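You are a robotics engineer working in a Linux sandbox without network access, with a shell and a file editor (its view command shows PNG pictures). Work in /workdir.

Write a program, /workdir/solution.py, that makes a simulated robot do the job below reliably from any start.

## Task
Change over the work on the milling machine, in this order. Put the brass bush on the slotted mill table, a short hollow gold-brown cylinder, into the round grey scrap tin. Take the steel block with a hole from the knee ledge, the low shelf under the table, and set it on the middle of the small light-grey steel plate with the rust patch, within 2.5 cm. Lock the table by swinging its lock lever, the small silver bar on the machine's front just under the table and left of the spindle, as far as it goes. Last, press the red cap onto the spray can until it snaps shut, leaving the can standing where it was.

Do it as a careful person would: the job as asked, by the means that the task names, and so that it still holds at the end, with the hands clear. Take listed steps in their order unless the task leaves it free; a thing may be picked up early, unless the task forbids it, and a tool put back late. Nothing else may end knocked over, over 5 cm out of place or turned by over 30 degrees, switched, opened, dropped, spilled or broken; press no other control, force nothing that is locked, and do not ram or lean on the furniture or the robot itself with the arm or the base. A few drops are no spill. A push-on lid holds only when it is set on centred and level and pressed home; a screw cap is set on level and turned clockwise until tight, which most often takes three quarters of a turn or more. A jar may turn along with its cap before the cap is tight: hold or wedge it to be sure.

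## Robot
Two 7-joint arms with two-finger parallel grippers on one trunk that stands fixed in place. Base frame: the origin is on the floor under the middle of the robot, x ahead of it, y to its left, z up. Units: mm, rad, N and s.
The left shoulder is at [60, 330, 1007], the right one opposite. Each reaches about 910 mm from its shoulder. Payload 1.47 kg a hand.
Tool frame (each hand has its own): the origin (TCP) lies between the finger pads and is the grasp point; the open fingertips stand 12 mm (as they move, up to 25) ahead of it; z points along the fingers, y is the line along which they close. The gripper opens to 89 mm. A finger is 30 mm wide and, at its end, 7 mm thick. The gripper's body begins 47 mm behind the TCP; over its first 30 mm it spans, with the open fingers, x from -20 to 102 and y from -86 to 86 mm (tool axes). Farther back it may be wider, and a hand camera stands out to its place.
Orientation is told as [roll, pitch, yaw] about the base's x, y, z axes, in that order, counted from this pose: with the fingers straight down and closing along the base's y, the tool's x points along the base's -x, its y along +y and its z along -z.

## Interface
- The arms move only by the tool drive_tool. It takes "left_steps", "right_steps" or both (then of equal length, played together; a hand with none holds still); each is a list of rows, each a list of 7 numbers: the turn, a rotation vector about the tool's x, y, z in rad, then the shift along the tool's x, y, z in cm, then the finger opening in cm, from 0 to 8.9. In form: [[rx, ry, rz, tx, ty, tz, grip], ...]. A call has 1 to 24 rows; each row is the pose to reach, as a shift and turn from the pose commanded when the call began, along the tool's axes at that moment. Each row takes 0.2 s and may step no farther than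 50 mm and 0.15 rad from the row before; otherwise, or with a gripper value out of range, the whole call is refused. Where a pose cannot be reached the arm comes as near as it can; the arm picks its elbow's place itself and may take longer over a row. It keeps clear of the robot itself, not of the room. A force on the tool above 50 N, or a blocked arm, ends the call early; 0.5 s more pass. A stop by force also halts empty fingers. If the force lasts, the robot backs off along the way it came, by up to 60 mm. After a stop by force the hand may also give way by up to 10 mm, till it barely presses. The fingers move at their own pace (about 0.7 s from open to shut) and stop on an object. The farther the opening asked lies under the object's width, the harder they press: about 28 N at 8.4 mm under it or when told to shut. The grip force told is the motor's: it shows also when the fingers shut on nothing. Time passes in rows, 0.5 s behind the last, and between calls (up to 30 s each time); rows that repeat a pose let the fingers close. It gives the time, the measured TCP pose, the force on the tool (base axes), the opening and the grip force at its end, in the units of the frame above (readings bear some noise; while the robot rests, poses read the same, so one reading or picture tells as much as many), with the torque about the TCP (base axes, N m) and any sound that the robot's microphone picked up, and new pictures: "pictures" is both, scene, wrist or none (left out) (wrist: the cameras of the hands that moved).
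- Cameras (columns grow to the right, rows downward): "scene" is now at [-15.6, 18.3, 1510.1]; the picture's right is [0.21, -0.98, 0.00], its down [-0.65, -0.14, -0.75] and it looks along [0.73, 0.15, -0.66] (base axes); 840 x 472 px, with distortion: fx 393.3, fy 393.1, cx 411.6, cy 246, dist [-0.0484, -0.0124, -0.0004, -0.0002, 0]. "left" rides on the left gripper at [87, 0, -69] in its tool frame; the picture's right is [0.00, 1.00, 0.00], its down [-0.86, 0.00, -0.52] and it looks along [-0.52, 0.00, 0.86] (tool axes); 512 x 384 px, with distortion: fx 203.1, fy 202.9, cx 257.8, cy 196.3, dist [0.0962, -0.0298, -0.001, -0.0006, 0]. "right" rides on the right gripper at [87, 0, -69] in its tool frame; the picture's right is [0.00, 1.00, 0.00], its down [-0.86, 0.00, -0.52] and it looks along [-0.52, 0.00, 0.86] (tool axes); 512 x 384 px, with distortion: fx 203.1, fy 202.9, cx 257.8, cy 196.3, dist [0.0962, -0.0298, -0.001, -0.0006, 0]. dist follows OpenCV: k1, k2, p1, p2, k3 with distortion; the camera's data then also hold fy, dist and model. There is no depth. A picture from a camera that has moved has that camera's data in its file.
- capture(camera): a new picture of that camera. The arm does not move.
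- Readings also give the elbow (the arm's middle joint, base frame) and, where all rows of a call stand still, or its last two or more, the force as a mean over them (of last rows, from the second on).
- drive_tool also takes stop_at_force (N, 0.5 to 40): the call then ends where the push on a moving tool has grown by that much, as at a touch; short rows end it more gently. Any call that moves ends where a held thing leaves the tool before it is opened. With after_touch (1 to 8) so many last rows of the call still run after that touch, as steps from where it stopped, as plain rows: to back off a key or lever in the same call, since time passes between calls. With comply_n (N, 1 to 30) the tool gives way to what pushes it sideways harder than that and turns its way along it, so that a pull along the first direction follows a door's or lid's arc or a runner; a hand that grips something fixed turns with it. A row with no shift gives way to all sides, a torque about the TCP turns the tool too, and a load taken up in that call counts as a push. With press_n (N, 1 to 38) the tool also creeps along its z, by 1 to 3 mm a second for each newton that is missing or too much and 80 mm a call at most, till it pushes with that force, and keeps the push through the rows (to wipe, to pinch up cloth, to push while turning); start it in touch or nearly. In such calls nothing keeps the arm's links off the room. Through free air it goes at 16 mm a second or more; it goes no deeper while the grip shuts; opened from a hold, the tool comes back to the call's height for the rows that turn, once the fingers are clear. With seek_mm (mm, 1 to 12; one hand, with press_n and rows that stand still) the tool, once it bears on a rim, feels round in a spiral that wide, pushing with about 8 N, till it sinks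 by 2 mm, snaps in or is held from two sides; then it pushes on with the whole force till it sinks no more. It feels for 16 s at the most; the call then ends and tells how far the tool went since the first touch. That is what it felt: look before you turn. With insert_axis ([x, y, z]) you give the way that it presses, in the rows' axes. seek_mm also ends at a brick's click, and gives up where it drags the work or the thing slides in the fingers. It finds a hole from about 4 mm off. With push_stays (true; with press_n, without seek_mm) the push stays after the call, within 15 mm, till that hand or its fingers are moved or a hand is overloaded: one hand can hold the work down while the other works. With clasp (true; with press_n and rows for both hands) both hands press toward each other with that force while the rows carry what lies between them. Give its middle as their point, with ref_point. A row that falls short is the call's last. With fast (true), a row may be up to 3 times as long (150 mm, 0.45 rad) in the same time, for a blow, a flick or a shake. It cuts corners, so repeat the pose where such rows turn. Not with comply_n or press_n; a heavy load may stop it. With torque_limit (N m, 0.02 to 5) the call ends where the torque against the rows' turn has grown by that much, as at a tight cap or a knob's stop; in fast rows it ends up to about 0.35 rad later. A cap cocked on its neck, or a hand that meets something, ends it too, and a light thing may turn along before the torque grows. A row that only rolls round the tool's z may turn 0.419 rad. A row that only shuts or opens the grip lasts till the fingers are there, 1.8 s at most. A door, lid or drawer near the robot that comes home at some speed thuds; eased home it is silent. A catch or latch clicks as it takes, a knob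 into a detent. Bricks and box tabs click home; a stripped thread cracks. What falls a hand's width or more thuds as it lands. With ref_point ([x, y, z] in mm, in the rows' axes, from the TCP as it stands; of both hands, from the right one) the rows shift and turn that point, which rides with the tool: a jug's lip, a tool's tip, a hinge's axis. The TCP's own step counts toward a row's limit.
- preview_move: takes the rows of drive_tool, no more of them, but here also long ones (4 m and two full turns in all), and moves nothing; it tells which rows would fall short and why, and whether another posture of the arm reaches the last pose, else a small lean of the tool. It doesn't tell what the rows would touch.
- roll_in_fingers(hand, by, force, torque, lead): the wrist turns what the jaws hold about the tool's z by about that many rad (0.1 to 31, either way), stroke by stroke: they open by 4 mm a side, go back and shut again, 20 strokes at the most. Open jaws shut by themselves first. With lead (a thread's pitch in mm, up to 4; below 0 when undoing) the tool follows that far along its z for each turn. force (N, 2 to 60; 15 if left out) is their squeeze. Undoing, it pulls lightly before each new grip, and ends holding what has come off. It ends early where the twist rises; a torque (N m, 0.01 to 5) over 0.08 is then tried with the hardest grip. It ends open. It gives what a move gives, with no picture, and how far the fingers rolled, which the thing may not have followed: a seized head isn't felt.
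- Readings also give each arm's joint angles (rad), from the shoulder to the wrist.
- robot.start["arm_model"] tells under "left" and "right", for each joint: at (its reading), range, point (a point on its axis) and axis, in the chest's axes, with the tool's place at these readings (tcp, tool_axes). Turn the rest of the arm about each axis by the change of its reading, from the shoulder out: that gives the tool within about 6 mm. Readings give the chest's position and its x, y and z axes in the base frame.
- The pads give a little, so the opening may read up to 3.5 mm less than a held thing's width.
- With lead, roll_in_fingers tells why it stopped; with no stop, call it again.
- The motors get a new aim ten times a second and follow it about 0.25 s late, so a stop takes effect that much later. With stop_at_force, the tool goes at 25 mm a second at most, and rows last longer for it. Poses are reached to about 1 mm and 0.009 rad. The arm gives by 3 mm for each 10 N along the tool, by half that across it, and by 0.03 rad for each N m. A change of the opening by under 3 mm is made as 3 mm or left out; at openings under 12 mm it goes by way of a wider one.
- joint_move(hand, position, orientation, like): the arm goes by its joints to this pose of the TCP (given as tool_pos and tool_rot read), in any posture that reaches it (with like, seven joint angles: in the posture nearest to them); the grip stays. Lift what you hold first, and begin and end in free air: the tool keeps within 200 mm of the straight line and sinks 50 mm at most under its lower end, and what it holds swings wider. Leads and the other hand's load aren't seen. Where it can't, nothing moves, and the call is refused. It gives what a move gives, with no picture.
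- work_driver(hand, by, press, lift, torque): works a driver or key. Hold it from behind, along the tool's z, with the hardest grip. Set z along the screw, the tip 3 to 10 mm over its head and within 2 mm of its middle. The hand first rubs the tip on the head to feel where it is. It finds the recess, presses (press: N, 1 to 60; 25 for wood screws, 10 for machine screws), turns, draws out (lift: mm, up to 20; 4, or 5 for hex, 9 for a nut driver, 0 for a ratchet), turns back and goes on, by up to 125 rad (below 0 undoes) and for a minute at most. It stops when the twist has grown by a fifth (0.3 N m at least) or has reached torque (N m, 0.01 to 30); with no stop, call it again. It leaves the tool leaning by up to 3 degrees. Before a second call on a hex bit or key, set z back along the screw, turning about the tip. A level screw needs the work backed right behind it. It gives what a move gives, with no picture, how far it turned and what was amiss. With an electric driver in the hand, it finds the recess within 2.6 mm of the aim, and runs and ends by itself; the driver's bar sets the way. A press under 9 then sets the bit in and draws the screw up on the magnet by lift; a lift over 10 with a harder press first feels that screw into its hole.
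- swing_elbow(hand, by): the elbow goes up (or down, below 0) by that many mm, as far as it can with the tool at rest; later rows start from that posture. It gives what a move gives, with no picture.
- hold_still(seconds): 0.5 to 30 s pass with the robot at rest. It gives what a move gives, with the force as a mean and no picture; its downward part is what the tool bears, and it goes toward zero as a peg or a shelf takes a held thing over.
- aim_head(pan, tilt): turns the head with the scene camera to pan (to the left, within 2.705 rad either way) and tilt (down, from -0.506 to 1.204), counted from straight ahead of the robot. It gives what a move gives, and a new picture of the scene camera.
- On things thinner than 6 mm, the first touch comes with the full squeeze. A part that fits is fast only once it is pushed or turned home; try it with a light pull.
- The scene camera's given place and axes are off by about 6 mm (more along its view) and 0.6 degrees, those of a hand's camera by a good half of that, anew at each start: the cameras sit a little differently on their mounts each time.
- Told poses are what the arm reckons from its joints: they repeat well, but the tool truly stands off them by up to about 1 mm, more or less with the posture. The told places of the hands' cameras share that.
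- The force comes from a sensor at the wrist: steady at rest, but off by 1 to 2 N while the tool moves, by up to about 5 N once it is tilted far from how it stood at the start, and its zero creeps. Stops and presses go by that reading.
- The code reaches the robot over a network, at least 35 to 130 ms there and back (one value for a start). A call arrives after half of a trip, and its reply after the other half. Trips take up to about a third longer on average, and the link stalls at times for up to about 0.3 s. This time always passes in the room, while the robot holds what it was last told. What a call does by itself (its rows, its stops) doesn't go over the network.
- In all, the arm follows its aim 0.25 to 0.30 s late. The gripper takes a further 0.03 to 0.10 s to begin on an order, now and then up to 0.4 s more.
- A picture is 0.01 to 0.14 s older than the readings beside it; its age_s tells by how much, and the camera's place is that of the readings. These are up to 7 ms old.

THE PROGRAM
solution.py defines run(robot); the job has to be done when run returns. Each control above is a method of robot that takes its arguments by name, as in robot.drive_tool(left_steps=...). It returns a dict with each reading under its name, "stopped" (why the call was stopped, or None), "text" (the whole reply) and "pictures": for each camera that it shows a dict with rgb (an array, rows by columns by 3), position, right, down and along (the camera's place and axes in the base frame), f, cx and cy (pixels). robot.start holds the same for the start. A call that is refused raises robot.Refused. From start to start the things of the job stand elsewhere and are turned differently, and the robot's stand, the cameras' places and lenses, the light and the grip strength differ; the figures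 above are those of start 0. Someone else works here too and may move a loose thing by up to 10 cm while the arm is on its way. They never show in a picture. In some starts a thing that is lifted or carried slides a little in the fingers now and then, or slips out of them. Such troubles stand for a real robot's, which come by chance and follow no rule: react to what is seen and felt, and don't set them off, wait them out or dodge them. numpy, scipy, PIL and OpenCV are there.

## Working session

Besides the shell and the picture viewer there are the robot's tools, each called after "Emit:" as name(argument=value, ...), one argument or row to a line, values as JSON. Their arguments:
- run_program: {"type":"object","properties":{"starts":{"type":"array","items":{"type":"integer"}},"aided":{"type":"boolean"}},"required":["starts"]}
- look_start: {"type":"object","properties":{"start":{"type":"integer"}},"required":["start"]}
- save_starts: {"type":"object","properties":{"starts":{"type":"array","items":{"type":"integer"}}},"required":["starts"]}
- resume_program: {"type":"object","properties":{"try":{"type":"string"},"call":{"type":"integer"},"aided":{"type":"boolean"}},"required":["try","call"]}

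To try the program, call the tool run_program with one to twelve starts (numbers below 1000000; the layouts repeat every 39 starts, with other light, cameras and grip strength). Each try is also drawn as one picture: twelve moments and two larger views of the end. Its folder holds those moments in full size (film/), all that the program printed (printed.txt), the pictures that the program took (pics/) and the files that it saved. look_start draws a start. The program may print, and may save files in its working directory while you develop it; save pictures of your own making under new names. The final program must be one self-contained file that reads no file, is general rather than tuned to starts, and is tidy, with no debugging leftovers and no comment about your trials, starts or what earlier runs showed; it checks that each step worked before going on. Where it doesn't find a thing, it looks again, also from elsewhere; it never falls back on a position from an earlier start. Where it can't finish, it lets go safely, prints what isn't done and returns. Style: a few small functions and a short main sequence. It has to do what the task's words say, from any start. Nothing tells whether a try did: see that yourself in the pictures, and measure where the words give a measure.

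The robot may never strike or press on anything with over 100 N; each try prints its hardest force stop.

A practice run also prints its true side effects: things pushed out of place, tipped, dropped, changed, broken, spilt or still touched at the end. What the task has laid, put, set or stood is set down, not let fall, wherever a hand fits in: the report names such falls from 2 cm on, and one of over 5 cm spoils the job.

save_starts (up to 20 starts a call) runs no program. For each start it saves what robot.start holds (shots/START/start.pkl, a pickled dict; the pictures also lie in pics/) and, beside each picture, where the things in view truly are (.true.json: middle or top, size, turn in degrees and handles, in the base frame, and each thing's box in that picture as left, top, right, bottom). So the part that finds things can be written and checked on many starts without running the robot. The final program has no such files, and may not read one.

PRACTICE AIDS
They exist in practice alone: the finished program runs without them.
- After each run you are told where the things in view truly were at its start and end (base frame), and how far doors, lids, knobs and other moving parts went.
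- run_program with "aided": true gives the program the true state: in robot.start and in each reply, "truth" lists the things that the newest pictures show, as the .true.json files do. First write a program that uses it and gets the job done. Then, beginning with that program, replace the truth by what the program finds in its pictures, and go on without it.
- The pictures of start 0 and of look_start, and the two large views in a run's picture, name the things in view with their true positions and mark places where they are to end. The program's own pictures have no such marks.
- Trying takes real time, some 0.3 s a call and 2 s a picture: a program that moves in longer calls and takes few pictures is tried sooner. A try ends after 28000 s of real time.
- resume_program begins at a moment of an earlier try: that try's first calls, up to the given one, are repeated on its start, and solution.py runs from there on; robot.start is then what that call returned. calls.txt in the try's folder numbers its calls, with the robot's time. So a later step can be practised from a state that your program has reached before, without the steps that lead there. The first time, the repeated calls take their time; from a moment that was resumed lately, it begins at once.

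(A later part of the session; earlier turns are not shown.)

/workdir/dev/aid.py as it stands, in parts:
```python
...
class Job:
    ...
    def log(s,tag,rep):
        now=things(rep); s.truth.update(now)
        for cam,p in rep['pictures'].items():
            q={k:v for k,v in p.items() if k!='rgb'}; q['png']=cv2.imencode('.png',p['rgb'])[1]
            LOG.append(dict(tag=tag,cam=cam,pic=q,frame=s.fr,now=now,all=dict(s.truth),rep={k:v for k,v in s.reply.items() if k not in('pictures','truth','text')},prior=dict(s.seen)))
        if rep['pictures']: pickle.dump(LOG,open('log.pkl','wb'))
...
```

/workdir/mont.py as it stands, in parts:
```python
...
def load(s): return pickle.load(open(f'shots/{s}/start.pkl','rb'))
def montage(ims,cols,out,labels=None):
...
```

View /workdir/v/a.png

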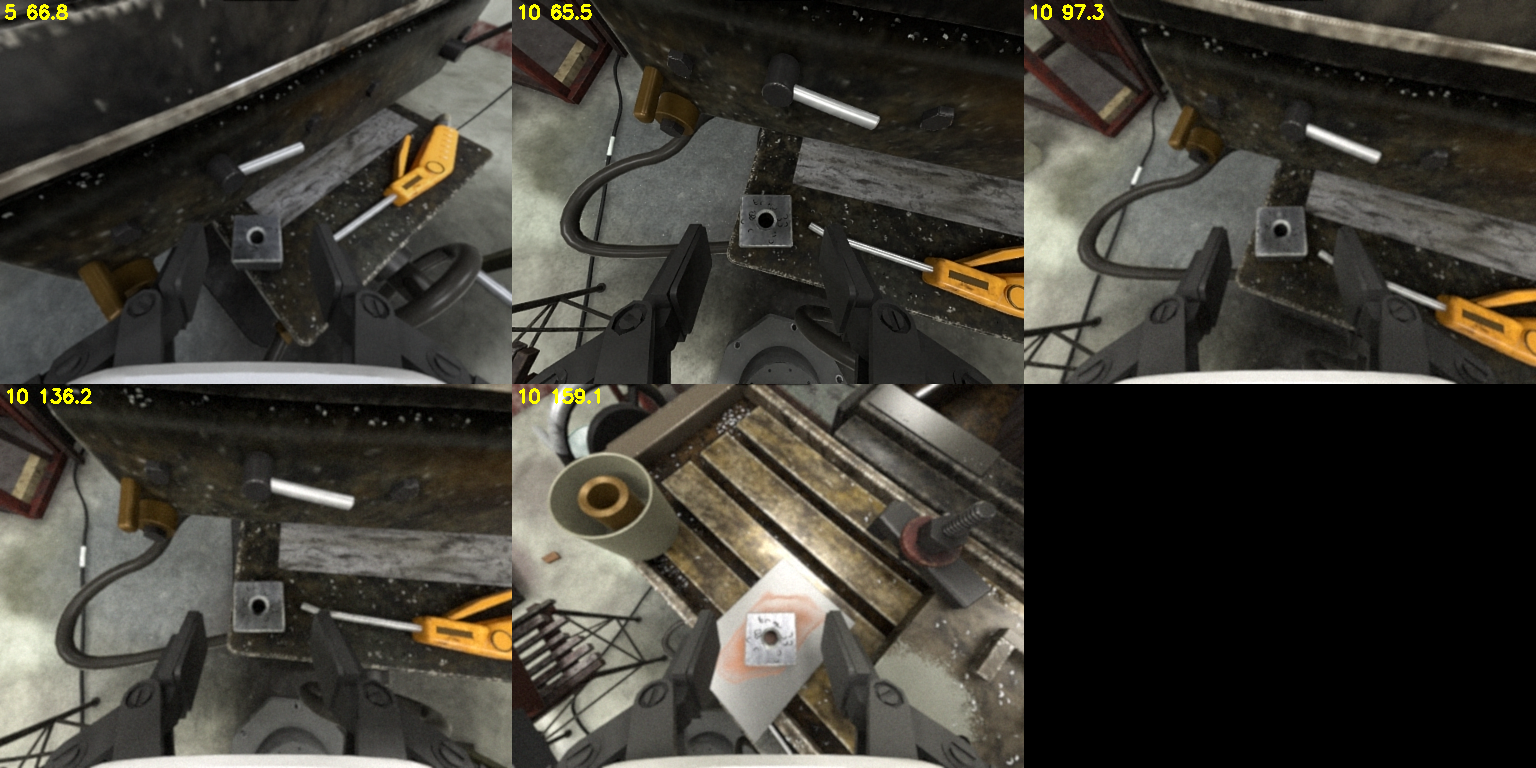

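```bash
cd /workdir && ls && cat src/a_head.py && cat src/b_geom.py
```

```text
cam.py
dbg.py
dev
fake.py
kin.py
log.pkl
mka.sh
mm.py
mont.py
pics
runs
shots
solution.py
src
src_v1
start0
t1.py
t2.py
t3.py
t4.py
t5.py
tab.py
v
"""Change over the work on the milling machine: bush into the tin, block onto the plate, lock the table, cap the can.

Places are in the machine's frame, which is found in the first pictures: origin on the floor under the spindle,
x into the machine, y to its left, z up, in mm. A thing's place is (x, y, height of its top, turn).
"""
import contextlib
import itertools
import math
from dataclasses import dataclass

import cv2
import numpy as np
from scipy.spatial.transform import Rotation

UP = np.array([0.0, 0.0, 1.0])
TOOL_AT_ZERO = np.diag([-1.0, 1.0, -1.0])
OPEN = 89.0
ATTEMPTS = 4

# The machine's build.
TABLE_Z, LEDGE_Z = 940.0, 728.0
PORCH_X = -240.0  # free space in front of the table
LEVER_PIVOT = np.array([-155.0, 145.0, 815.0])
LEVER_TRAVEL = math.radians(70)

# What the arms keep clear of, as boxes with rounded corners: x from, to, y from, to, z from, to, radius.
MACHINE = [
    (-177, 120, -445, 490, 882, 940, 0),        # table
    (-130, 80, -530, -460, 770, 985, 0),        # handwheels
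    (-130, 80, 505, 600, 770, 985, 0),
    (-140, 120, -275, 266, 740, 882, 0),        # saddle
    (-195, -140, -212, -192, 790, 845, 0),      # saddle lock lever
    (-277, 120, -168, 164, 0, 728, 0),          # knee
    (-390, -277, -90, 90, 0, 690, 0),           # its handwheel
    (-260, -195, -140, 0, 728, 762, 0),         # air gun
    (-110, 60, -72, 95, 940, 965, 0),           # fixture, its clamps and studs
    (-10, 45, -160, 165, 940, 995, 0),
    (15, 15, 124, 124, 940, 1045, 12),
    (15, 15, -112, -112, 940, 1045, 12),
    (0, 0, 0, 0, 1025, 1090, 18),               # cutter and spindle
    (0, 0, 0, 0, 1085, 1400, 78),
    (-174, 400, -120, 100, 1380, 2100, 0),      # head
    (190, 500, -120, 120, 0, 2100, 0),          # column
    (-100, -15, -160, -70, 1310, 1400, 0),      # quill lock lever
    (25, 25, -240, -120, 1403, 1477, 37),       # feed lever
    (-70, 25, -340, -260, 1440, 1560, 10),
    (-290, -70, -510, -330, 1520, 1750, 10),
    (-105, -105, 175, 175, 1405, 1650, 80),     # lamp
    (-1600, -235, -1400, -520, 0, 1000, 0),     # bench and what stands on it
]
# The robot's own platform, mast and shoulders, in the base frame.
TRUNK = [
    (-150, 175, -440, 440, 0, 745, 0),
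    (-60, -60, 0, 0, 0, 1650, 50),
    (60, 60, 330, 330, 0, 1085, 80),
    (60, 60, -330, -330, 0, 1085, 80),
]


class Failed(Exception):
    """A step, or one attempt at it, did not work."""


# ---------------------------------------------------------------- geometry

def about_z(angle):
    return Rotation.from_rotvec(UP * angle).as_matrix()


def wrap(angle, period):
    return (angle + period / 2) % period - period / 2


def aim(heading, tilt):
    """Tool axes with the fingers leaning forward by tilt along heading, and the camera on top."""
    return Rotation.from_euler("ZYZ", [heading, math.pi - tilt, math.pi]).as_matrix()


def tips_ahead(opening):
    """How far the fingertips, which swing on links, stand ahead of the TCP."""
    return math.sqrt(55 ** 2 - (opening / 2 - 9) ** 2) - 30


def hand_balls(opening):
    """Balls (x, y, z, radius) in the tool frame that cover the hand; the fingers count as thin."""
    half, tip = opening / 2, tips_ahead(opening)
    balls = [(92, 0, -78, 27), (60, 0, -105, 14), (0, 0, -140, 44), (0, 0, -190, 46), (0, 0, -245, 54)]
    for side in (1, -1):
        balls += [(x, side * (half + 4), tip - back, 0) for x in (-9, 9) for back in (6, 32)]
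        balls += [(0, side * (half + 24), tip - 62, 18), (0, side * (half / 2 + 46), -65, 18),
                  (0, side * 22, -68, 22), (0, side * 14, -100, 36)]
    return np.array(balls, float)


def room_to(boxes, centres, radii):
    """The smallest gap between boxes and each set of balls."""
    boxes = np.array(boxes, float)
    at = centres[:, :, None, :]
    out = np.maximum(np.maximum(boxes[:, 0:6:2] - at, at - boxes[:, 1:6:2]), 0)
    level = np.maximum(np.hypot(out[..., 0], out[..., 1]) - boxes[:, 6], 0)
    gap = np.hypot(level, out[..., 2])
    return (np.where(gap > 0, gap, -5).min(2) - radii).min(1)


class Arm:
    """Kinematics of one arm in the machine's frame, for many postures at once."""

    def __init__(self, start, name, frame):
        model, chest = start["arm_model"][name], np.array(start["chest position"])
        self.frame = frame
        self.rest = np.array(model["at"])
        self.points = frame.point(np.array(model["point"]) + chest)
        self.axes = np.array(model["axis"]) @ frame.axes
        self.tcp = frame.point(np.array(model["tcp"]) + chest)
        self.tool = frame.axes.T @ np.array(model["tool_axes"]).T
        self.low, self.high = np.array(model["range"]).T
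        self.low[3] = 0.42  # the elbow is straight here
        self.shoulder = self.points[0]

    def forward(self, joints):
        turn, shift = np.tile(np.eye(3), (len(joints), 1, 1)), np.zeros((len(joints), 3))
        points, axes = [], []
        for point, axis, angle in zip(self.points, self.axes, (joints - self.rest).T):
            points.append(turn @ point + shift)
            axes.append(turn @ axis)
            turn = turn @ Rotation.from_rotvec(np.outer(angle, axis)).as_matrix()
            shift = points[-1] - turn @ point
        return turn @ self.tcp + shift, turn @ self.tool, np.stack(points, 1), np.stack(axes, 1)

    def inverse(self, joints, places, turns, rounds):
        """Least-motion steps toward the poses, as the robot takes them; also the miss in mm."""
        for left in range(rounds, -1, -1):
            tcp, tool, points, axes = self.forward(joints)
            miss = np.hstack([(places - tcp) / 300, Rotation.from_matrix(turns @ tool.transpose(0, 2, 1)).as_rotvec()])
            if not left:
                return joints, 300 * np.linalg.norm(miss, axis=1)
            slope = np.concatenate([np.cross(axes, tcp[:, None] - points) / 300, axes], 2)
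            pull = np.linalg.solve(slope.transpose(0, 2, 1) @ slope + 1e-3 * np.eye(6), miss[..., None])
            step = (slope @ pull)[..., 0]
            joints = np.clip(joints + step / np.maximum(1, abs(step).max(1, keepdims=True) / 0.3), self.low, self.high)

    def elbow_up(self, places, turns, lean):
        """Postures for the poses with the elbow up, leaning sideways by about lean."""
        wrist = places - 247 * turns[:, :, 2] - self.shoulder
        joints = np.tile([0, -0.2, 0, 1.9, 0, 0.8, 0.0], (len(places), 1))
        joints[:, 0] = (np.arctan2(wrist[:, 1], wrist[:, 0]) + self.frame.yaw + lean) * self.axes[0, 2]
        joints[:, 2] = -lean * self.axes[0, 2]
        return self.inverse(joints, places, turns, 25)[0]

    def posture(self, heading, lean, elbow, wrist):
        return np.array([(heading + self.frame.yaw) * self.axes[0, 2], lean, 0, elbow, 0, wrist, 0])

    def way(self, start, goal, boxes, variant=0):
        """Postures from start to goal in short hops: direct if there is room, else with the hand drawn in."""
        hands = self.forward(np.array([start, goal]))[0] - self.shoulder
        first, last = (self.posture(math.atan2(y, x), -0.75, 2.15, 1.8) for x, y, _ in hands)
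        plain = np.array([[start, *vias, goal] for vias in itertools.product((start, first, last), (first, last, goal))])
        varied = np.tile(plain, (8, 1, 1))
        varied[:, 1:3] += np.random.default_rng(variant).normal(0, 0.2, (len(varied), 2, 7))
        ways = np.clip(varied if variant else np.vstack([plain, varied]), self.low, self.high)
        passed = np.linspace(ways[:, :-1], ways[:, 1:], 11, axis=2)[:, :, 1:]
        rooms = self.room(passed.reshape(-1, 7), OPEN, boxes).reshape(len(ways), -1)
        lengths = np.linalg.norm(np.diff(ways, axis=1), axis=2)
        price = (np.repeat(lengths, 10, 1) * (1 + (np.maximum(55 - rooms, 0) / 15) ** 3)).sum(1)
        price[-len(varied):] *= 1.3
        if rooms[price.argmin()].min() < 3:
            return None
        hops = [np.linspace(a, b, 2 + int(abs(b - a)[:6].max()))[1:]
                for a, b in itertools.pairwise(ways[price.argmin()]) if abs(b - a).max() > 0.01]
        return np.vstack(hops or [goal])

    def room(self, joints, opening, boxes):
        """The smallest gap between each posture and the boxes or the robot's trunk."""
        tcp, tool, points, _ = self.forward(joints)
        balls = hand_balls(opening)
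        hand = np.concatenate([tcp[:, None] + balls[:, :3] @ tool.transpose(0, 2, 1), points[:, 5:6]], 1)
        radii = np.append(balls[:, 3], 62)
        links = np.stack([points[:, 3] + share * (points[:, 5] - points[:, 3]) for share in (0, 0.3, 0.65)], 1)
        return np.min([room_to(boxes, hand, radii), room_to(boxes, links, 72),
                       room_to(TRUNK, self.frame.to_base(hand), radii),
                       room_to(TRUNK[:2], self.frame.to_base(links), 72)], 0)

    def trace(self, joints, routes, boxes):
        """Follow routes of (place, axes, opening); gives the least room (mm) and joint slack (rad) on each."""
        room, slack = np.full(len(joints), np.inf), np.full(len(joints), np.inf)
        for leg in zip(*routes):
            places, turns, openings = (np.array(part) for part in zip(*leg))
            tcp, tool, _, _ = self.forward(joints)
            swing = Rotation.from_matrix(turns @ tool.transpose(0, 2, 1)).as_rotvec()
            count = 1 + int(max(np.linalg.norm(places - tcp, axis=1).max() / 40, abs(swing).max() / 0.2))
            for share in np.arange(1, count + 1) / count:
                joints, miss = self.inverse(joints, tcp + share * (places - tcp),
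                                            Rotation.from_rotvec(share * swing).as_matrix() @ tool, 3)
                room = np.minimum(room, self.room(joints, openings[0], boxes))
                free = np.minimum(joints - self.low, self.high - joints).min(1)
                slack = np.minimum(slack, np.where(miss < 2, free, -1))
        return room, slack


class Frame:
    """Where the machine stands in the base frame."""

    def __init__(self, x=0.0, y=0.0, yaw=0.0):
        self.origin, self.yaw, self.axes = np.array([x, y, 0.0]), yaw, about_z(yaw)

    def point(self, in_base):
        return (in_base - self.origin) @ self.axes

    def to_base(self, point):
        return point @ self.axes.T + self.origin
```

```bash
cd /workdir && cat src/c_hand.py && cat dev/aid.py
```

```text
# ---------------------------------------------------------------- moving

class Hand:
    """One arm with its gripper and camera, commanded in the machine's frame."""

    def __init__(self, job, name):
        self.job, self.robot, self.name = job, job.robot, name
        self.arm = Arm(self.robot.start, name, job.frame)
        self.opening, self.parked, self.trail, self.heard = OPEN, False, [], ""

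    def read(self, what):
        return np.array(self.job.reply[f"{self.name}_{what}"])

    @property
    def place(self):
        return self.job.frame.point(self.read("tool_pos"))

    @property
    def axes(self):
        return self.job.frame.axes.T @ Rotation.from_euler("xyz", self.read("tool_rot")).as_matrix() @ TOOL_AT_ZERO

    @property
    def force(self):
        return self.read("ft_force") @ self.job.frame.axes

    @property
    def holding(self):
        return self.opening == 0 and self.read("gripper_width") > 20

    def bearing(self, place):
        return math.atan2(*(place[:2] - self.arm.shoulder[:2])[::-1])

    def drive(self, poses, **limits):
        """One call through the poses; gives why it stopped early, or None."""
        place, axes = self.place, self.axes
        rows = [[*Rotation.from_matrix(axes.T @ turn).as_rotvec().tolist(), *((to - place) @ axes / 10).tolist(),
                 self.opening / 10] for to, turn in poses]
        self.job.reply = self.robot.drive_tool(**{self.name + "_steps": rows}, **limits)
        self.heard += "".join(line for line in self.job.reply["text"].splitlines() if line.startswith("heard"))
        return self.job.reply["stopped"]

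    def line(self, place, axes=None, step=30.0, **limits):
        """Go straight, easing in and out; gives why it stopped early, or None."""
        start, turn = self.place, self.axes
        swing = Rotation.from_matrix(turn.T @ (turn if axes is None else axes)).as_rotvec()
        count = math.ceil(1.57 * max(np.linalg.norm(place - start) / step, np.linalg.norm(swing) / 0.13, 0.1))
        poses = [(start + share * (place - start), turn @ Rotation.from_rotvec(share * swing).as_matrix())
                 for share in (1 - np.cos(np.arange(1, count + 1) / count * math.pi)) / 2]
        for first in range(0, count, 24):
            stopped = self.drive(poses[first:first + 24], **limits)
            if stopped:
                return stopped
        return None

    def move(self, place, axes=None, **how):
        self.trail.append((self.place, self.axes))
        stopped = self.line(place, axes, **how)
        if stopped or np.linalg.norm(self.place - place) > 6:
            raise Failed(f"the {self.name} hand did not get through ({stopped or 'out of reach'})")

    def follow(self, route, **how):
        for place, axes, _ in route:
            self.move(place, axes, **how)

    def hop(self, joints):
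        frame, (place, axes, _, _) = self.job.frame, self.arm.forward(joints[None])
        angles = Rotation.from_matrix(frame.axes @ axes[0] @ TOOL_AT_ZERO).as_euler("xyz")
        self.job.reply = self.robot.joint_move(hand=self.name, position=frame.to_base(place[0]).tolist(),
                                               orientation=angles.tolist(), like=joints.tolist())
        if self.job.reply["stopped"]:
            raise Failed(f"the {self.name} arm was stopped ({self.job.reply['stopped']})")

    def swing(self, goal):
        """Go by the joints into a chosen posture, by another way if the robot refuses one."""
        for variant in range(6):
            way = self.arm.way(self.read("joint angles"), goal, self.job.boxes(), variant)
            if way is not None:
                with contextlib.suppress(self.robot.Refused):
                    for joints in way:
                        self.hop(joints)
                    return
        raise Failed(f"no free way for the {self.name} arm")

    def park(self):
        """Turn the arm out to its own side, clear of the work and of the head camera's view."""
        if not self.parked:
            self.swing(self.arm.posture(1.25 if self.name == "left" else -1.25, -0.35, 1.9, 1.65))
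            self.parked = True

    def grip(self, opening):
        self.opening = opening
        self.drive([(self.place, self.axes)] * 4)
        return float(self.read("gripper_width"))


def costs(hand, options, joints, boxes):
    """The price of each (preference, route): low with room to spare and slack in the joints, endless if blocked."""
    room, slack = hand.arm.trace(joints, [route for _, route in options], boxes)
    price = np.array([preference for preference, _ in options])
    price = price + 0.1 * np.maximum(20 - room, 0) ** 2 + 150 * np.maximum(0.45 - slack, 0) ** 2
    return np.where((room > 1) & (slack > 0.03), price, np.inf)


def best_from_here(hand, options, boxes):
    """The best of the routes for a hand that goes on from its present posture."""
    price = costs(hand, options, np.tile(hand.read("joint angles"), (len(options), 1)), boxes)
    if np.isinf(price.min()):
        raise Failed("no free way on from here")
    return options[price.argmin()][1]


def begin_best(hands, options_for, boxes):
    """Choose a hand, a posture and a route; park the other hand and bring this one to the route's start."""
    choices = []
    for hand in hands:
        options, leans = zip(*itertools.product(options_for(hand), (-0.7, 0, 0.7)))
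        places, turns, _ = (np.array(part) for part in zip(*[route[0] for _, route in options]))
        joints = hand.arm.elbow_up(places, turns, np.array(leans))
        price = costs(hand, options, joints, boxes) + 2 * np.abs(leans) + 2 * hand.parked
        choices += [(price[i], hand, options[i][1], joints[i]) for i in np.flatnonzero(np.isfinite(price))]
    if not choices:
        raise Failed("neither hand has a free way there")
    _, hand, route, joints = min(choices, key=lambda choice: choice[0])
    for other in hands:
        if other is not hand:
            other.park()
    hand.parked = False
    hand.swing(joints)
    return hand, route


import pickle,types
NAMES=dict(bush='blind bush',tin='scrap tin',block='half-chamfered steel block',plate='steel plate',cap='lid',can='penetrating oil can',lever='table lock lever')
K=types.SimpleNamespace
KINDS=dict(bush=K(width=42,height=45,period=0),tin=K(width=86,height=60,period=0),block=K(width=42,height=36,period=math.pi/2),plate=K(width=100,height=16,period=math.pi),cap=K(width=66,height=46,period=0),can=K(width=66,height=161,period=0))
LOG=[]
def things(rep):
    t=rep['truth']; return {x['name']:x for x in (t['things'] if isinstance(t,dict) else t)}
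class Job:
    def __init__(s,robot):
        s.robot=robot; s.reply=robot.start; s.truth=things(robot.start); s.seen={}
        t=s.truth['table lock lever']; yaw=math.atan2(t['axis'][1],t['axis'][0]); o=np.array(t['pivot'])-about_z(yaw)@LEVER_PIVOT
        s.frame=Frame(o[0],o[1],yaw); s.hands=[Hand(s,n) for n in('left','right')]; s.fr=(o[0],o[1],yaw); s.log('start',robot.start)
    def log(s,tag,rep):
        now=things(rep); s.truth.update(now)
        for cam,p in rep['pictures'].items():
            q={k:v for k,v in p.items() if k!='rgb'}; q['png']=cv2.imencode('.png',p['rgb'])[1]
            LOG.append(dict(tag=tag,cam=cam,pic=q,frame=s.fr,now=now,all=dict(s.truth),rep={k:v for k,v in s.reply.items() if k not in('pictures','truth','text')},prior=dict(s.seen)))
        if rep['pictures']: pickle.dump(LOG,open('log.pkl','wb'))
    def get(s,k):
        t=s.truth[NAMES[k]]; p=s.frame.point(np.array(t['centre'],float)); return np.array([p[0],p[1],t['foot_top_z'][1],math.radians(t['yaw'])-s.frame.yaw])
    def boxes(s,errand=None):
        return MACHINE+[(p[0],p[0],p[1],p[1],p[2]-KINDS[k].height,p[2],KINDS[k].width/2) for k,p in s.seen.items() if k!='plate' and not(errand and (k==errand.thing or k==errand.target))]+([(s.seen['can'][0],)*2+(s.seen['can'][1],)*2+(940,1066,33)] if errand is CAP else [])
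    def park(s):
        for h in s.hands: h.park()
    def survey(s,*ks):
        s.park(); p=s.frame.to_base(np.array([-150.,0,0]))
        s.reply=s.robot.aim_head(pan=math.atan2(p[1],p[0]),tilt=math.atan2(620,math.hypot(*p[:2]))); s.log('survey',s.reply)
        for k in KINDS:
            if NAMES[k] in s.truth: s.seen[k]=s.get(k)
    def look(s,h,k):
        s.log('look '+k,s.robot.capture(camera=h.name)); old=s.seen[k]; s.seen[k]=s.get(k); d=np.linalg.norm((s.seen[k]-old)[:3])
        if 12<d<105 and (k in('tin','plate','can') or abs(old[2]-s.seen[k][2])<3): print('look',k,np.round(old,1),np.round(s.seen[k],1),s.truth[NAMES[k]]['tilt'],'t',s.reply['clock'])
        return d
    def in_hand(s,h,e):
        s.log('held '+e.thing,s.robot.capture(camera=h.name))
        if not s.reply['pictures'] and type(s.robot).__name__=='Fake': return e.depth*h.axes[2]+[0,0,tips_ahead(KINDS[e.thing].width)-13]
        hold=(s.get(e.thing)[:3]-h.place)@h.axes; off=hold-e.depth*h.axes[2]-[0,0,tips_ahead(KINDS[e.thing].width)-13]
        if np.linalg.norm(off)>3.5: print(h.name,'held',e.thing,off.round(1),'tilt',s.truth[NAMES[e.thing]]['tilt'],'w',h.read('gripper_width'))
        return hold
    def see_lever(s,h):
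        s.log('lever',s.robot.capture(camera=h.name)); return LEVER_PIVOT,math.radians(s.truth[NAMES['lever']]['now'])
```

```bash
cd /workdir && cat src/e_steps.py && cat cam.py mont.py tab.py mka.sh
```

```text
# ---------------------------------------------------------------- carrying

@dataclass
class Errand:
    """How a thing is taken and set down on its target."""
    thing: str
    target: str
    depth: float        # of the grip under the thing's top
    gape: float         # of the fingers on the way to it
    release: float      # of the fingers to let go
    tilts: tuple        # of the hand in degrees, best first
    carry: float        # height of the thing's top on the way
    rest: float         # height of its top over the target's when it is down
    stand_off: float    # from where the camera sees the target past the thing


BUSH = Errand("bush", "tin", 8, 70, 47, (15, 22, 30, 38), 1062, -3, 25)
BLOCK = Errand("block", "plate", 6, 62, 62, (35, 45, 55, 63, 72), 1030, 36, 60)
CAP = Errand("cap", "can", 14, OPEN, OPEN, (42, 50, 34, 58), 1162, 15, 85)


def way_in(place, height):
    """Corners of the way from the porch to a place: across the table, or down past its edge."""
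    if place[2] > TABLE_Z:
        return [np.array([PORCH_X, place[1], height]), np.array([place[0], place[1], height]), place]
    x = min(place[0], PORCH_X)
    return [np.array([x, place[1], height]), np.array([x, place[1], place[2]]), place]


def level(direction):
    return direction - UP * direction[2]


def put_routes(job, hand, errand, axes, hold):
    """Routes (look, above, down) that keep the thing level; hold is its top's middle in the tool frame."""
    goal, width = job.seen[errand.target][:3] + UP * errand.rest, KINDS[errand.thing].width
    for off in (0, -0.5, 0.5):
        turn = aim(hand.bearing(goal) + off, math.acos(-axes[2, 2]))
        down = goal - turn @ hold
        above = down + UP * (errand.carry - goal[2])
        look = above - errand.stand_off * about_z(hand.bearing(goal) + off)[:, 0]
        yield 4 * abs(off), [(look, turn, width), (above, turn, width), (down, turn, errand.release)]


def fetch_routes(job, hand, errand):
    """Routes from the porch to the hover (third pose), the grasp, up to carrying height and on to the target."""
    spot, kind = job.seen[errand.thing], KINDS[errand.thing]
    offs = np.arange(-3, 4) * 0.3
    if kind.period:
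        offs = wrap(spot[3] - hand.bearing(spot), kind.period) + np.array([-1, 0, 1]) * kind.period
    for (rank, tilt), off in itertools.product(enumerate(errand.tilts), offs):
        axes = aim(hand.bearing(spot) + off, math.radians(tilt))
        hold = errand.depth * axes[2] + [0, 0, tips_ahead(kind.width) - 13]
        grasp = spot[:3] - axes @ hold
        height = grasp[2] + errand.carry - spot[2]
        route = [(place, axes, errand.gape)
                 for place in way_in(grasp + 58 * UP - 35 * level(axes[:, 2]), height + 25) + [grasp]]
        route += [(place, axes, kind.width) for place in way_in(grasp + 12 * UP, height)[::-1]]
        if spot[2] > TABLE_Z:
            route[-1] = route[-2]
        for extra, rest in put_routes(job, hand, errand, axes, hold):
            yield 1.5 * rank + 4 * abs(off) + extra, route + rest


def fetch(job, errand):
    """Take the thing, looking at it afresh from just above, and lift it; gives the hand."""
    hand, route = begin_best(job.hands, lambda hand: fetch_routes(job, hand, errand), job.boxes(errand))
    hand.grip(errand.gape)
    hand.follow(route[1:3])
    for _ in range(ATTEMPTS):
        moved = job.look(hand, errand.thing)
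        route = best_from_here(hand, [(price, route[2:]) for price, route in fetch_routes(job, hand, errand)],
                               job.boxes(errand))
        hand.follow(route[:1])
        if moved < 12:
            break
    hand.follow(route[1:2], stop_at_force=8)
    width = hand.grip(0)
    if not 0.7 < width / KINDS[errand.thing].width < 1.1:
        hand.grip(errand.gape)
        raise Failed(f"the fingers shut to {width:.0f} mm, not on the {errand.thing}")
    hand.trail = []
    hand.follow(route[2:5])
    return hand


def lower(job, hand, errand):
    """Carry the held thing over its target, looking at both afresh, and lower it till it bears."""
    hold = job.in_hand(hand, errand)
    for _ in range(ATTEMPTS):
        route = best_from_here(hand, list(put_routes(job, hand, errand, hand.axes, hold)), job.boxes(errand))
        hand.follow(route[:1])
        if job.look(hand, errand.target) < 12:
            break
    hold = job.in_hand(hand, errand)
    _, above, (down, axes, _) = next(put_routes(job, hand, errand, hand.axes, hold))[1]
    hand.follow([above])
    touched = hand.line(down - 20 * UP, axes, step=5, stop_at_force=3)
    if not touched or not hand.holding or hand.place[2] > down[2] + 16:
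        raise Failed(f"the {errand.thing} did not come to rest on the {errand.target}")


def let_go(hand, opening):
    hand.grip(opening)
    hand.line(hand.place + 60 * UP, step=15)


def withdraw(hand):
    """Rise above the things on the table; from under it, come out to the porch first."""
    x, y, z = hand.place
    if z < TABLE_Z:
        x = min(x, PORCH_X)
        hand.move(np.array([x, y, z]))
    hand.move(np.array([x, y, max(z, 1080)]))


def recover(hand):
    """After a mishap: set what is still held back where it came from, and get clear."""
    if hand.holding and hand.trail:
        (place, axes), *back = hand.trail
        for pose in back[::-1]:
            hand.line(*pose)
        hand.line(place - 8 * UP, axes, step=5, stop_at_force=4)
    if hand.holding:
        let_go(hand, min(hand.read("gripper_width") + 20, OPEN))
    withdraw(hand)


# ---------------------------------------------------------------- the four steps

def set_down(job, errand, within):
    """Bring a thing to the middle of its target, unless it is there, and see that it stays."""
    job.survey(errand.thing, errand.target)
    hand = fetch(job, errand)
    lower(job, hand, errand)
    let_go(hand, errand.release)
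    job.look(hand, errand.target)
    job.look(hand, errand.thing)
    if np.linalg.norm((job.seen[errand.thing] - job.seen[errand.target])[:2]) > within:
        raise Failed(f"the {errand.thing} is off the middle of the {errand.target}")
    withdraw(hand)


def scrap_bush(job):
    set_down(job, BUSH, within=25)


def set_block(job):
    set_down(job, BLOCK, within=14)


def lever_strokes(pivot, axes):
    """TCP places for two strokes of the shut fingers: down on the bar while it goes lightly, then,
    for leverage where it gets stiff, with their side against its very end."""
    def stroke(angles, reach, finger):
        return [pivot + Rotation.from_rotvec([angle, 0, 0]).apply([-14, -reach, 4.5]) - axes @ finger
                for angle in angles]
    return stroke(np.linspace(-0.2, 0.88, 7), 50, [-15, -7, 13]), stroke((0.8, LEVER_TRAVEL), 61, [-1, -9, 13])


def lever_routes(pivot):
    for heading, tilt in itertools.product((0, -0.3, 0.3), (74, 66)):
        axes = aim(heading, math.radians(tilt))
        light, stiff = lever_strokes(pivot, axes)
        places = way_in(light[0] - [75, 0, 0], 1060) + light[::3] + stiff
        yield 10 * abs(heading) + (74 - tilt) / 4, [(place, axes, 0) for place in places]


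def push_home(hand, way, firm, most):
    """Push harder bit by bit, straight along way, till a firm push gains no more ground; then ease off."""
    free = hand.force
    for _ in range(45):
        before, push = hand.place, free - hand.force
        stopped = hand.line(before + 3.3 * way - 0.3 * (push - (push @ way) * way))
        push = free - hand.force
        if stopped or push @ way > most or (push @ way > firm and (hand.place - before) @ way < 0.2):
            break
    hand.line(hand.place - 0.6 * push)


def lock_table(job):
    """Swing the lever round till it gives no more, and see that it stands at its stop."""
    hand, route = begin_best(job.hands, lambda hand: lever_routes(LEVER_PIVOT), job.boxes())
    hand.grip(0)
    hand.follow(route[1:3])
    axes = route[0][1]
    light, stiff = lever_strokes(job.see_lever(hand)[0], axes)
    hand.move(light[0], axes, stop_at_force=8)
    beside = stiff[0] - [0, 12, 0]
    for place in [*light[1:], beside + 14 * UP, beside]:
        hand.line(place, axes)
    push_home(hand, np.array([0, 0.92, -0.39]), firm=33, most=43)
    hand.line(beside, axes)
    hand.move(route[2][0], axes)
    if job.see_lever(hand)[1] < LEVER_TRAVEL - 0.07:
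        raise Failed("the lever is short of its stop")
    withdraw(hand)


def cap_can(job):
    """Set the cap on the can, whose dome centres it, and press till it snaps."""
    job.survey("cap", "can")
    hand = fetch(job, CAP)
    hand.heard = ""
    lower(job, hand, CAP)
    for _ in range(12):
        if "snap" in hand.heard or hand.force[2] > 32 or hand.line(hand.place - 4 * UP, step=2):
            break
    if "snap" not in hand.heard:
        raise Failed("the cap did not snap shut")
    hand.line(hand.place + UP * 0.7 * hand.force[2], step=4)
    let_go(hand, OPEN)
    job.look(hand, "cap")
    withdraw(hand)


def attempt(job, step):
    """Try a step a few times, starting from a fresh look each time; tells whether it worked."""
    for _ in range(ATTEMPTS):
        try:
            step(job)
            return True
        except (Failed, job.robot.Refused) as trouble:
            print(f"{step.__name__}: {trouble}")
            for hand in job.hands:
                if not hand.parked:
                    recover(hand)
    return False


def run(robot):
    steps = [(scrap_bush, "bush into the tin"), (set_block, "block onto the plate"),
             (lock_table, "lock the table"), (cap_can, "cap onto the can")]
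    job = Job(robot)
    while steps and attempt(job, steps[0][0]):
        steps.pop(0)
    job.park()
    print("Not done: " + "; ".join(words for _, words in steps) if steps else "All done.")
import numpy as np, cv2, json, pickle
def loadpic(path):
    d=json.load(open(path+'.json')); d={k:(np.array(v) if isinstance(v,list) else v) for k,v in d.items()}
    d['rgb']=cv2.imread(path+'.png')[...,::-1].copy(); return d
def project(c,P):
    P=np.asarray(P,float); d=P-c['position']
    z=np.maximum(d@c['along'],1e-3); x=d@c['right']/z; y=d@c['down']/z
    k1,k2,p1,p2,k3=c['dist']; r2=x*x+y*y; rr=np.minimum(r2,3.)
    g=1+k1*rr+k2*rr**2+k3*rr**3
    u=x*g+2*p1*x*y+p2*(rr+2*x*x); v=y*g+p1*(rr+2*y*y)+2*p2*x*y
    return np.stack([c['f']*u+c['cx'],c['fy']*v+c['cy']],-1)
def ray(c,uv):
    K=np.array([[c['f'],0,c['cx']],[0,c['fy'],c['cy']],[0,0,1]])
    uv=np.asarray(uv,float)
    n=cv2.undistortPointsIter(uv.reshape(-1,1,2),K,np.array(c['dist'],float),None,None,(3,50,1e-8)).reshape(-1,2)
    d=n[:,:1]*c['right']+n[:,1:]*c['down']+c['along']
    return (d/np.linalg.norm(d,axis=1,keepdims=True)).reshape(uv.shape[:-1]+(3,))
def hit(c,uv,val,axis=2):
    d=ray(c,uv); t=(val-c['position'][axis])/d[...,axis]
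    return c['position']+d*t[...,None]
def tri(obs):
    A=np.zeros((3,3)); b=np.zeros(3)
    for c,uv in obs:
        d=ray(c,uv); M=np.eye(3)-np.outer(d,d); A+=M; b+=M@c['position']
    P=np.linalg.solve(A,b); return P,[np.round(project(c,P)-uv,1) for c,uv in obs]
def ortho(c,z,x0,x1,y0,y1,res):
    xs=np.arange(x1,x0,-res); ys=np.arange(y1,y0,-res)
    P=np.stack(np.broadcast_arrays(xs[:,None],ys[None,:],z),-1)
    uv=project(c,P).astype(np.float32)
    return cv2.remap(c['rgb'],uv[...,0],uv[...,1],cv2.INTER_CUBIC)
def gam(im,g=0.6): return (255*(im/255.)**g).astype(np.uint8)
def crop(im,x0,y0,x1,y1,k=4,g=0.6,grid=20):
    o=cv2.resize(gam(im[y0:y1,x0:x1],g),None,fx=k,fy=k,interpolation=cv2.INTER_CUBIC)
    if grid:
        for x in range((x0//grid+1)*grid,x1,grid):
            X=int((x-x0+.5)*k); cv2.line(o,(X,0),(X,6),(255,255,0),1); cv2.putText(o,str(x),(X-12,18),0,0.38,(255,255,0),1)
        for y in range((y0//grid+1)*grid,y1,grid):
            Y=int((y-y0+.5)*k); cv2.line(o,(0,Y),(6,Y),(255,255,0),1); cv2.putText(o,str(y),(8,Y+4),0,0.38,(255,255,0),1)
    return o
def save(n,im): cv2.imwrite(n,np.ascontiguousarray(im[...,::-1]))
import pickle,sys,cv2,numpy as np
def load(s): return pickle.load(open(f'shots/{s}/start.pkl','rb'))
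def montage(ims,cols,out,labels=None):
    h=max(i.shape[0] for i in ims); w=max(i.shape[1] for i in ims)
    rows=(len(ims)+cols-1)//cols
    M=np.zeros((rows*h,cols*w,3),np.uint8)
    for k,i in enumerate(ims):
        i=i.copy()
        if labels: cv2.putText(i,str(labels[k]),(4,18),0,0.6,(255,255,0),2)
        M[k//cols*h:k//cols*h+i.shape[0],k%cols*w:k%cols*w+i.shape[1]]=i
    cv2.imwrite(out,M[...,::-1])
if __name__=='__main__':
    cam=sys.argv[1]; ss=[int(a) for a in sys.argv[3:]]
    montage([load(s)['pictures'][cam]['rgb'] for s in ss],2 if cam=='scene' else 3,sys.argv[2],ss)
import json,pickle,glob
import numpy as np
def truth(s):
    d={}
    for c in ('scene','left','right'):
        for t in json.load(open(f'shots/{s}/pics/000_{c}.true.json'))['things']:
            d.setdefault(t['name'],t)
    return d
if __name__=='__main__':
    names=set()
    for s in range(40):
        names|=set(truth(s))
    print(names)
    for n in sorted(names):
        print('==',n)
        for s in range(40):
            t=truth(s).get(n)
            if t is None: print(s,None); continue
            if n in('mains switch','speed dial','quill lock lever','quill') and s>3: continue
            print(s,*[t[k] for k in ('centre','size','yaw','foot_top_z','handles','axis','pivot','now','shut_open') if k in t])
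cat src/a_head.py src/b_geom.py src/c_hand.py dev/aid.py src/e_steps.py > solution.py
```

```bash
cd /workdir && cat > ds.py <<'EOF'
import pickle,glob,cv2,numpy as np
def logs(pat='runs/01[06]_start*'):
    out={}
    for d in sorted(glob.glob(pat)):
        try: L=pickle.load(open(d+'/log.pkl','rb'))
        except Exception as e: continue
        out[d.split('/')[-1]]=L
    return out
def pic(e):
    p=dict(e['pic']); p['rgb']=cv2.imdecode(p.pop('png'),1); return p
if __name__=='__main__':
    for k,L in logs().items(): print(k,len(L),[e['tag'] for e in L])
EOF
python ds.py | cut -c1-700
python - <<'EOF'
import sys; sys.path.insert(0,'/workdir')
import os; os.chdir('/workdir')
from ds import *; from mont import montage
L=logs('runs/016_start6')['016_start6']
ims=[pic(e)['rgb'] for e in L if e['cam']!='scene' and e['tag']!='start']
lab=[e['tag'] for e in L if e['cam']!='scene' and e['tag']!='start']
montage(ims,4,'v/a.png',lab)
EOF
```

```text
010_start1 25 ['start', 'start', 'start', 'survey', 'look bush', 'held bush', 'look tin', 'held bush', 'look tin', 'look bush', 'survey', 'look block', 'held block', 'look plate', 'held block', 'look plate', 'look block', 'lever', 'lever', 'survey', 'look cap', 'held cap', 'look can', 'held cap', 'look cap']
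010_start2 25 ['start', 'start', 'start', 'survey', 'look bush', 'held bush', 'look tin', 'held bush', 'look tin', 'look bush', 'survey', 'look block', 'held block', 'look plate', 'held block', 'look plate', 'look block', 'lever', 'lever', 'survey', 'look cap', 'held cap', 'look can', 'held cap', 'look cap']
010_start20 25 ['start', 'start', 'start', 'survey', 'look bush', 'held bush', 'look tin', 'held bush', 'look tin', 'look bush', 'survey', 'look block', 'held block', 'look plate', 'held block', 'look plate', 'look block', 'lever', 'lever', 'lever', 'lever', 'lever', 'lever', 'lever', 'lever']
010_start3 25 ['start', 'start', 'start', 'survey', 'look bush', 'held bush', 'look tin', 'held bush', 'look tin', 'look bush', 'survey', 'look block', 'held block', 'look plate', 'held block', 'look plate', 'look block', 'lever', 'lever', 'survey', 'look cap', 'held cap', 'look can', 'held cap', 'look cap']
010_start4 25 ['start', 'start', 'start', 'survey', 'look bush', 'held bush', 'look tin', 'held bush', 'look tin', 'look bush', 'survey', 'look block', 'held block', 'look plate', 'held block', 'look plate', 'look block', 'lever', 'lever', 'survey', 'look cap', 'held cap', 'look can', 'held cap', 'look cap']
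010_start7 24 ['start', 'start', 'start', 'survey', 'look bush', 'look bush', 'held bush', 'look tin', 'held bush', 'look tin', 'look bush', 'survey', 'look block', 'held block', 'look plate', 'held block', 'look plate', 'look block', 'lever', 'lever', 'lever', 'lever', 'lever', 'lever']
016_start10 29 ['start', 'start', 'start', 'survey', 'look bush', 'held bush', 'look tin', 'held bush', 'look tin', 'look bush', 'survey', 'look block', 'survey', 'look block', 'survey', 'look block', 'held block', 'look plate', 'held block', 'look plate', 'look block', 'lever', 'lever', 'survey', 'look cap', 'held cap', 'look can', 'held cap', 'look cap']
016_start11 25 ['start', 'start', 'start', 'survey', 'look bush', 'held bush', 'look tin', 'held bush', 'look tin', 'look bush', 'survey', 'look block', 'held block', 'look plate', 'held block', 'look plate', 'look block', 'lever', 'lever', 'survey', 'look cap', 'held cap', 'look can', 'held cap', 'look cap']
016_start46 27 ['start', 'start', 'start', 'survey', 'look bush', 'survey', 'look bush', 'held bush', 'look tin', 'held bush', 'look tin', 'look bush', 'survey', 'look block', 'held block', 'look plate', 'held block', 'look plate', 'look block', 'lever', 'lever', 'survey', 'look cap', 'held cap', 'look can', 'held cap', 'look cap']
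016_start5 15 ['start', 'start', 'start', 'survey', 'look bush', 'held bush', 'look tin', 'held bush', 'look tin', 'look bush', 'survey', 'look block', 'survey', 'survey', 'survey']
016_start59 20 ['start', 'start', 'start', 'survey', 'look bush', 'held bush', 'look tin', 'held bush', 'look tin', 'look bush', 'survey', 'look block', 'held block', 'look plate', 'held block', 'look plate', 'look block', 'lever', 'lever', 'survey']
016_start6 25 ['start', 'start', 'start', 'survey', 'look bush', 'held bush', 'look tin', 'held bush', 'look tin', 'look bush', 'survey', 'look block', 'held block', 'look plate', 'held block', 'look plate', 'look block', 'lever', 'lever', 'survey', 'look cap', 'held cap', 'look can', 'held cap', 'look cap']
016_start8 25 ['start', 'start', 'start', 'survey', 'look bush', 'held bush', 'look tin', 'held bush', 'look tin', 'look bush', 'survey', 'look block', 'held block', 'look plate', 'held block', 'look plate', 'look block', 'lever', 'lever', 'survey', 'look cap', 'held cap', 'look can', 'held cap', 'look cap']
016_start9 25 ['start', 'start', 'start', 'survey', 'look bush', 'held bush', 'look tin', 'held bush', 'look tin', 'look bush', 'survey', 'look block', 'held block', 'look plate', 'held block', 'look plate', 'look block', 'lever', 'lever', 'survey', 'look cap', 'held cap', 'look can', 'held cap', 'look cap']
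```

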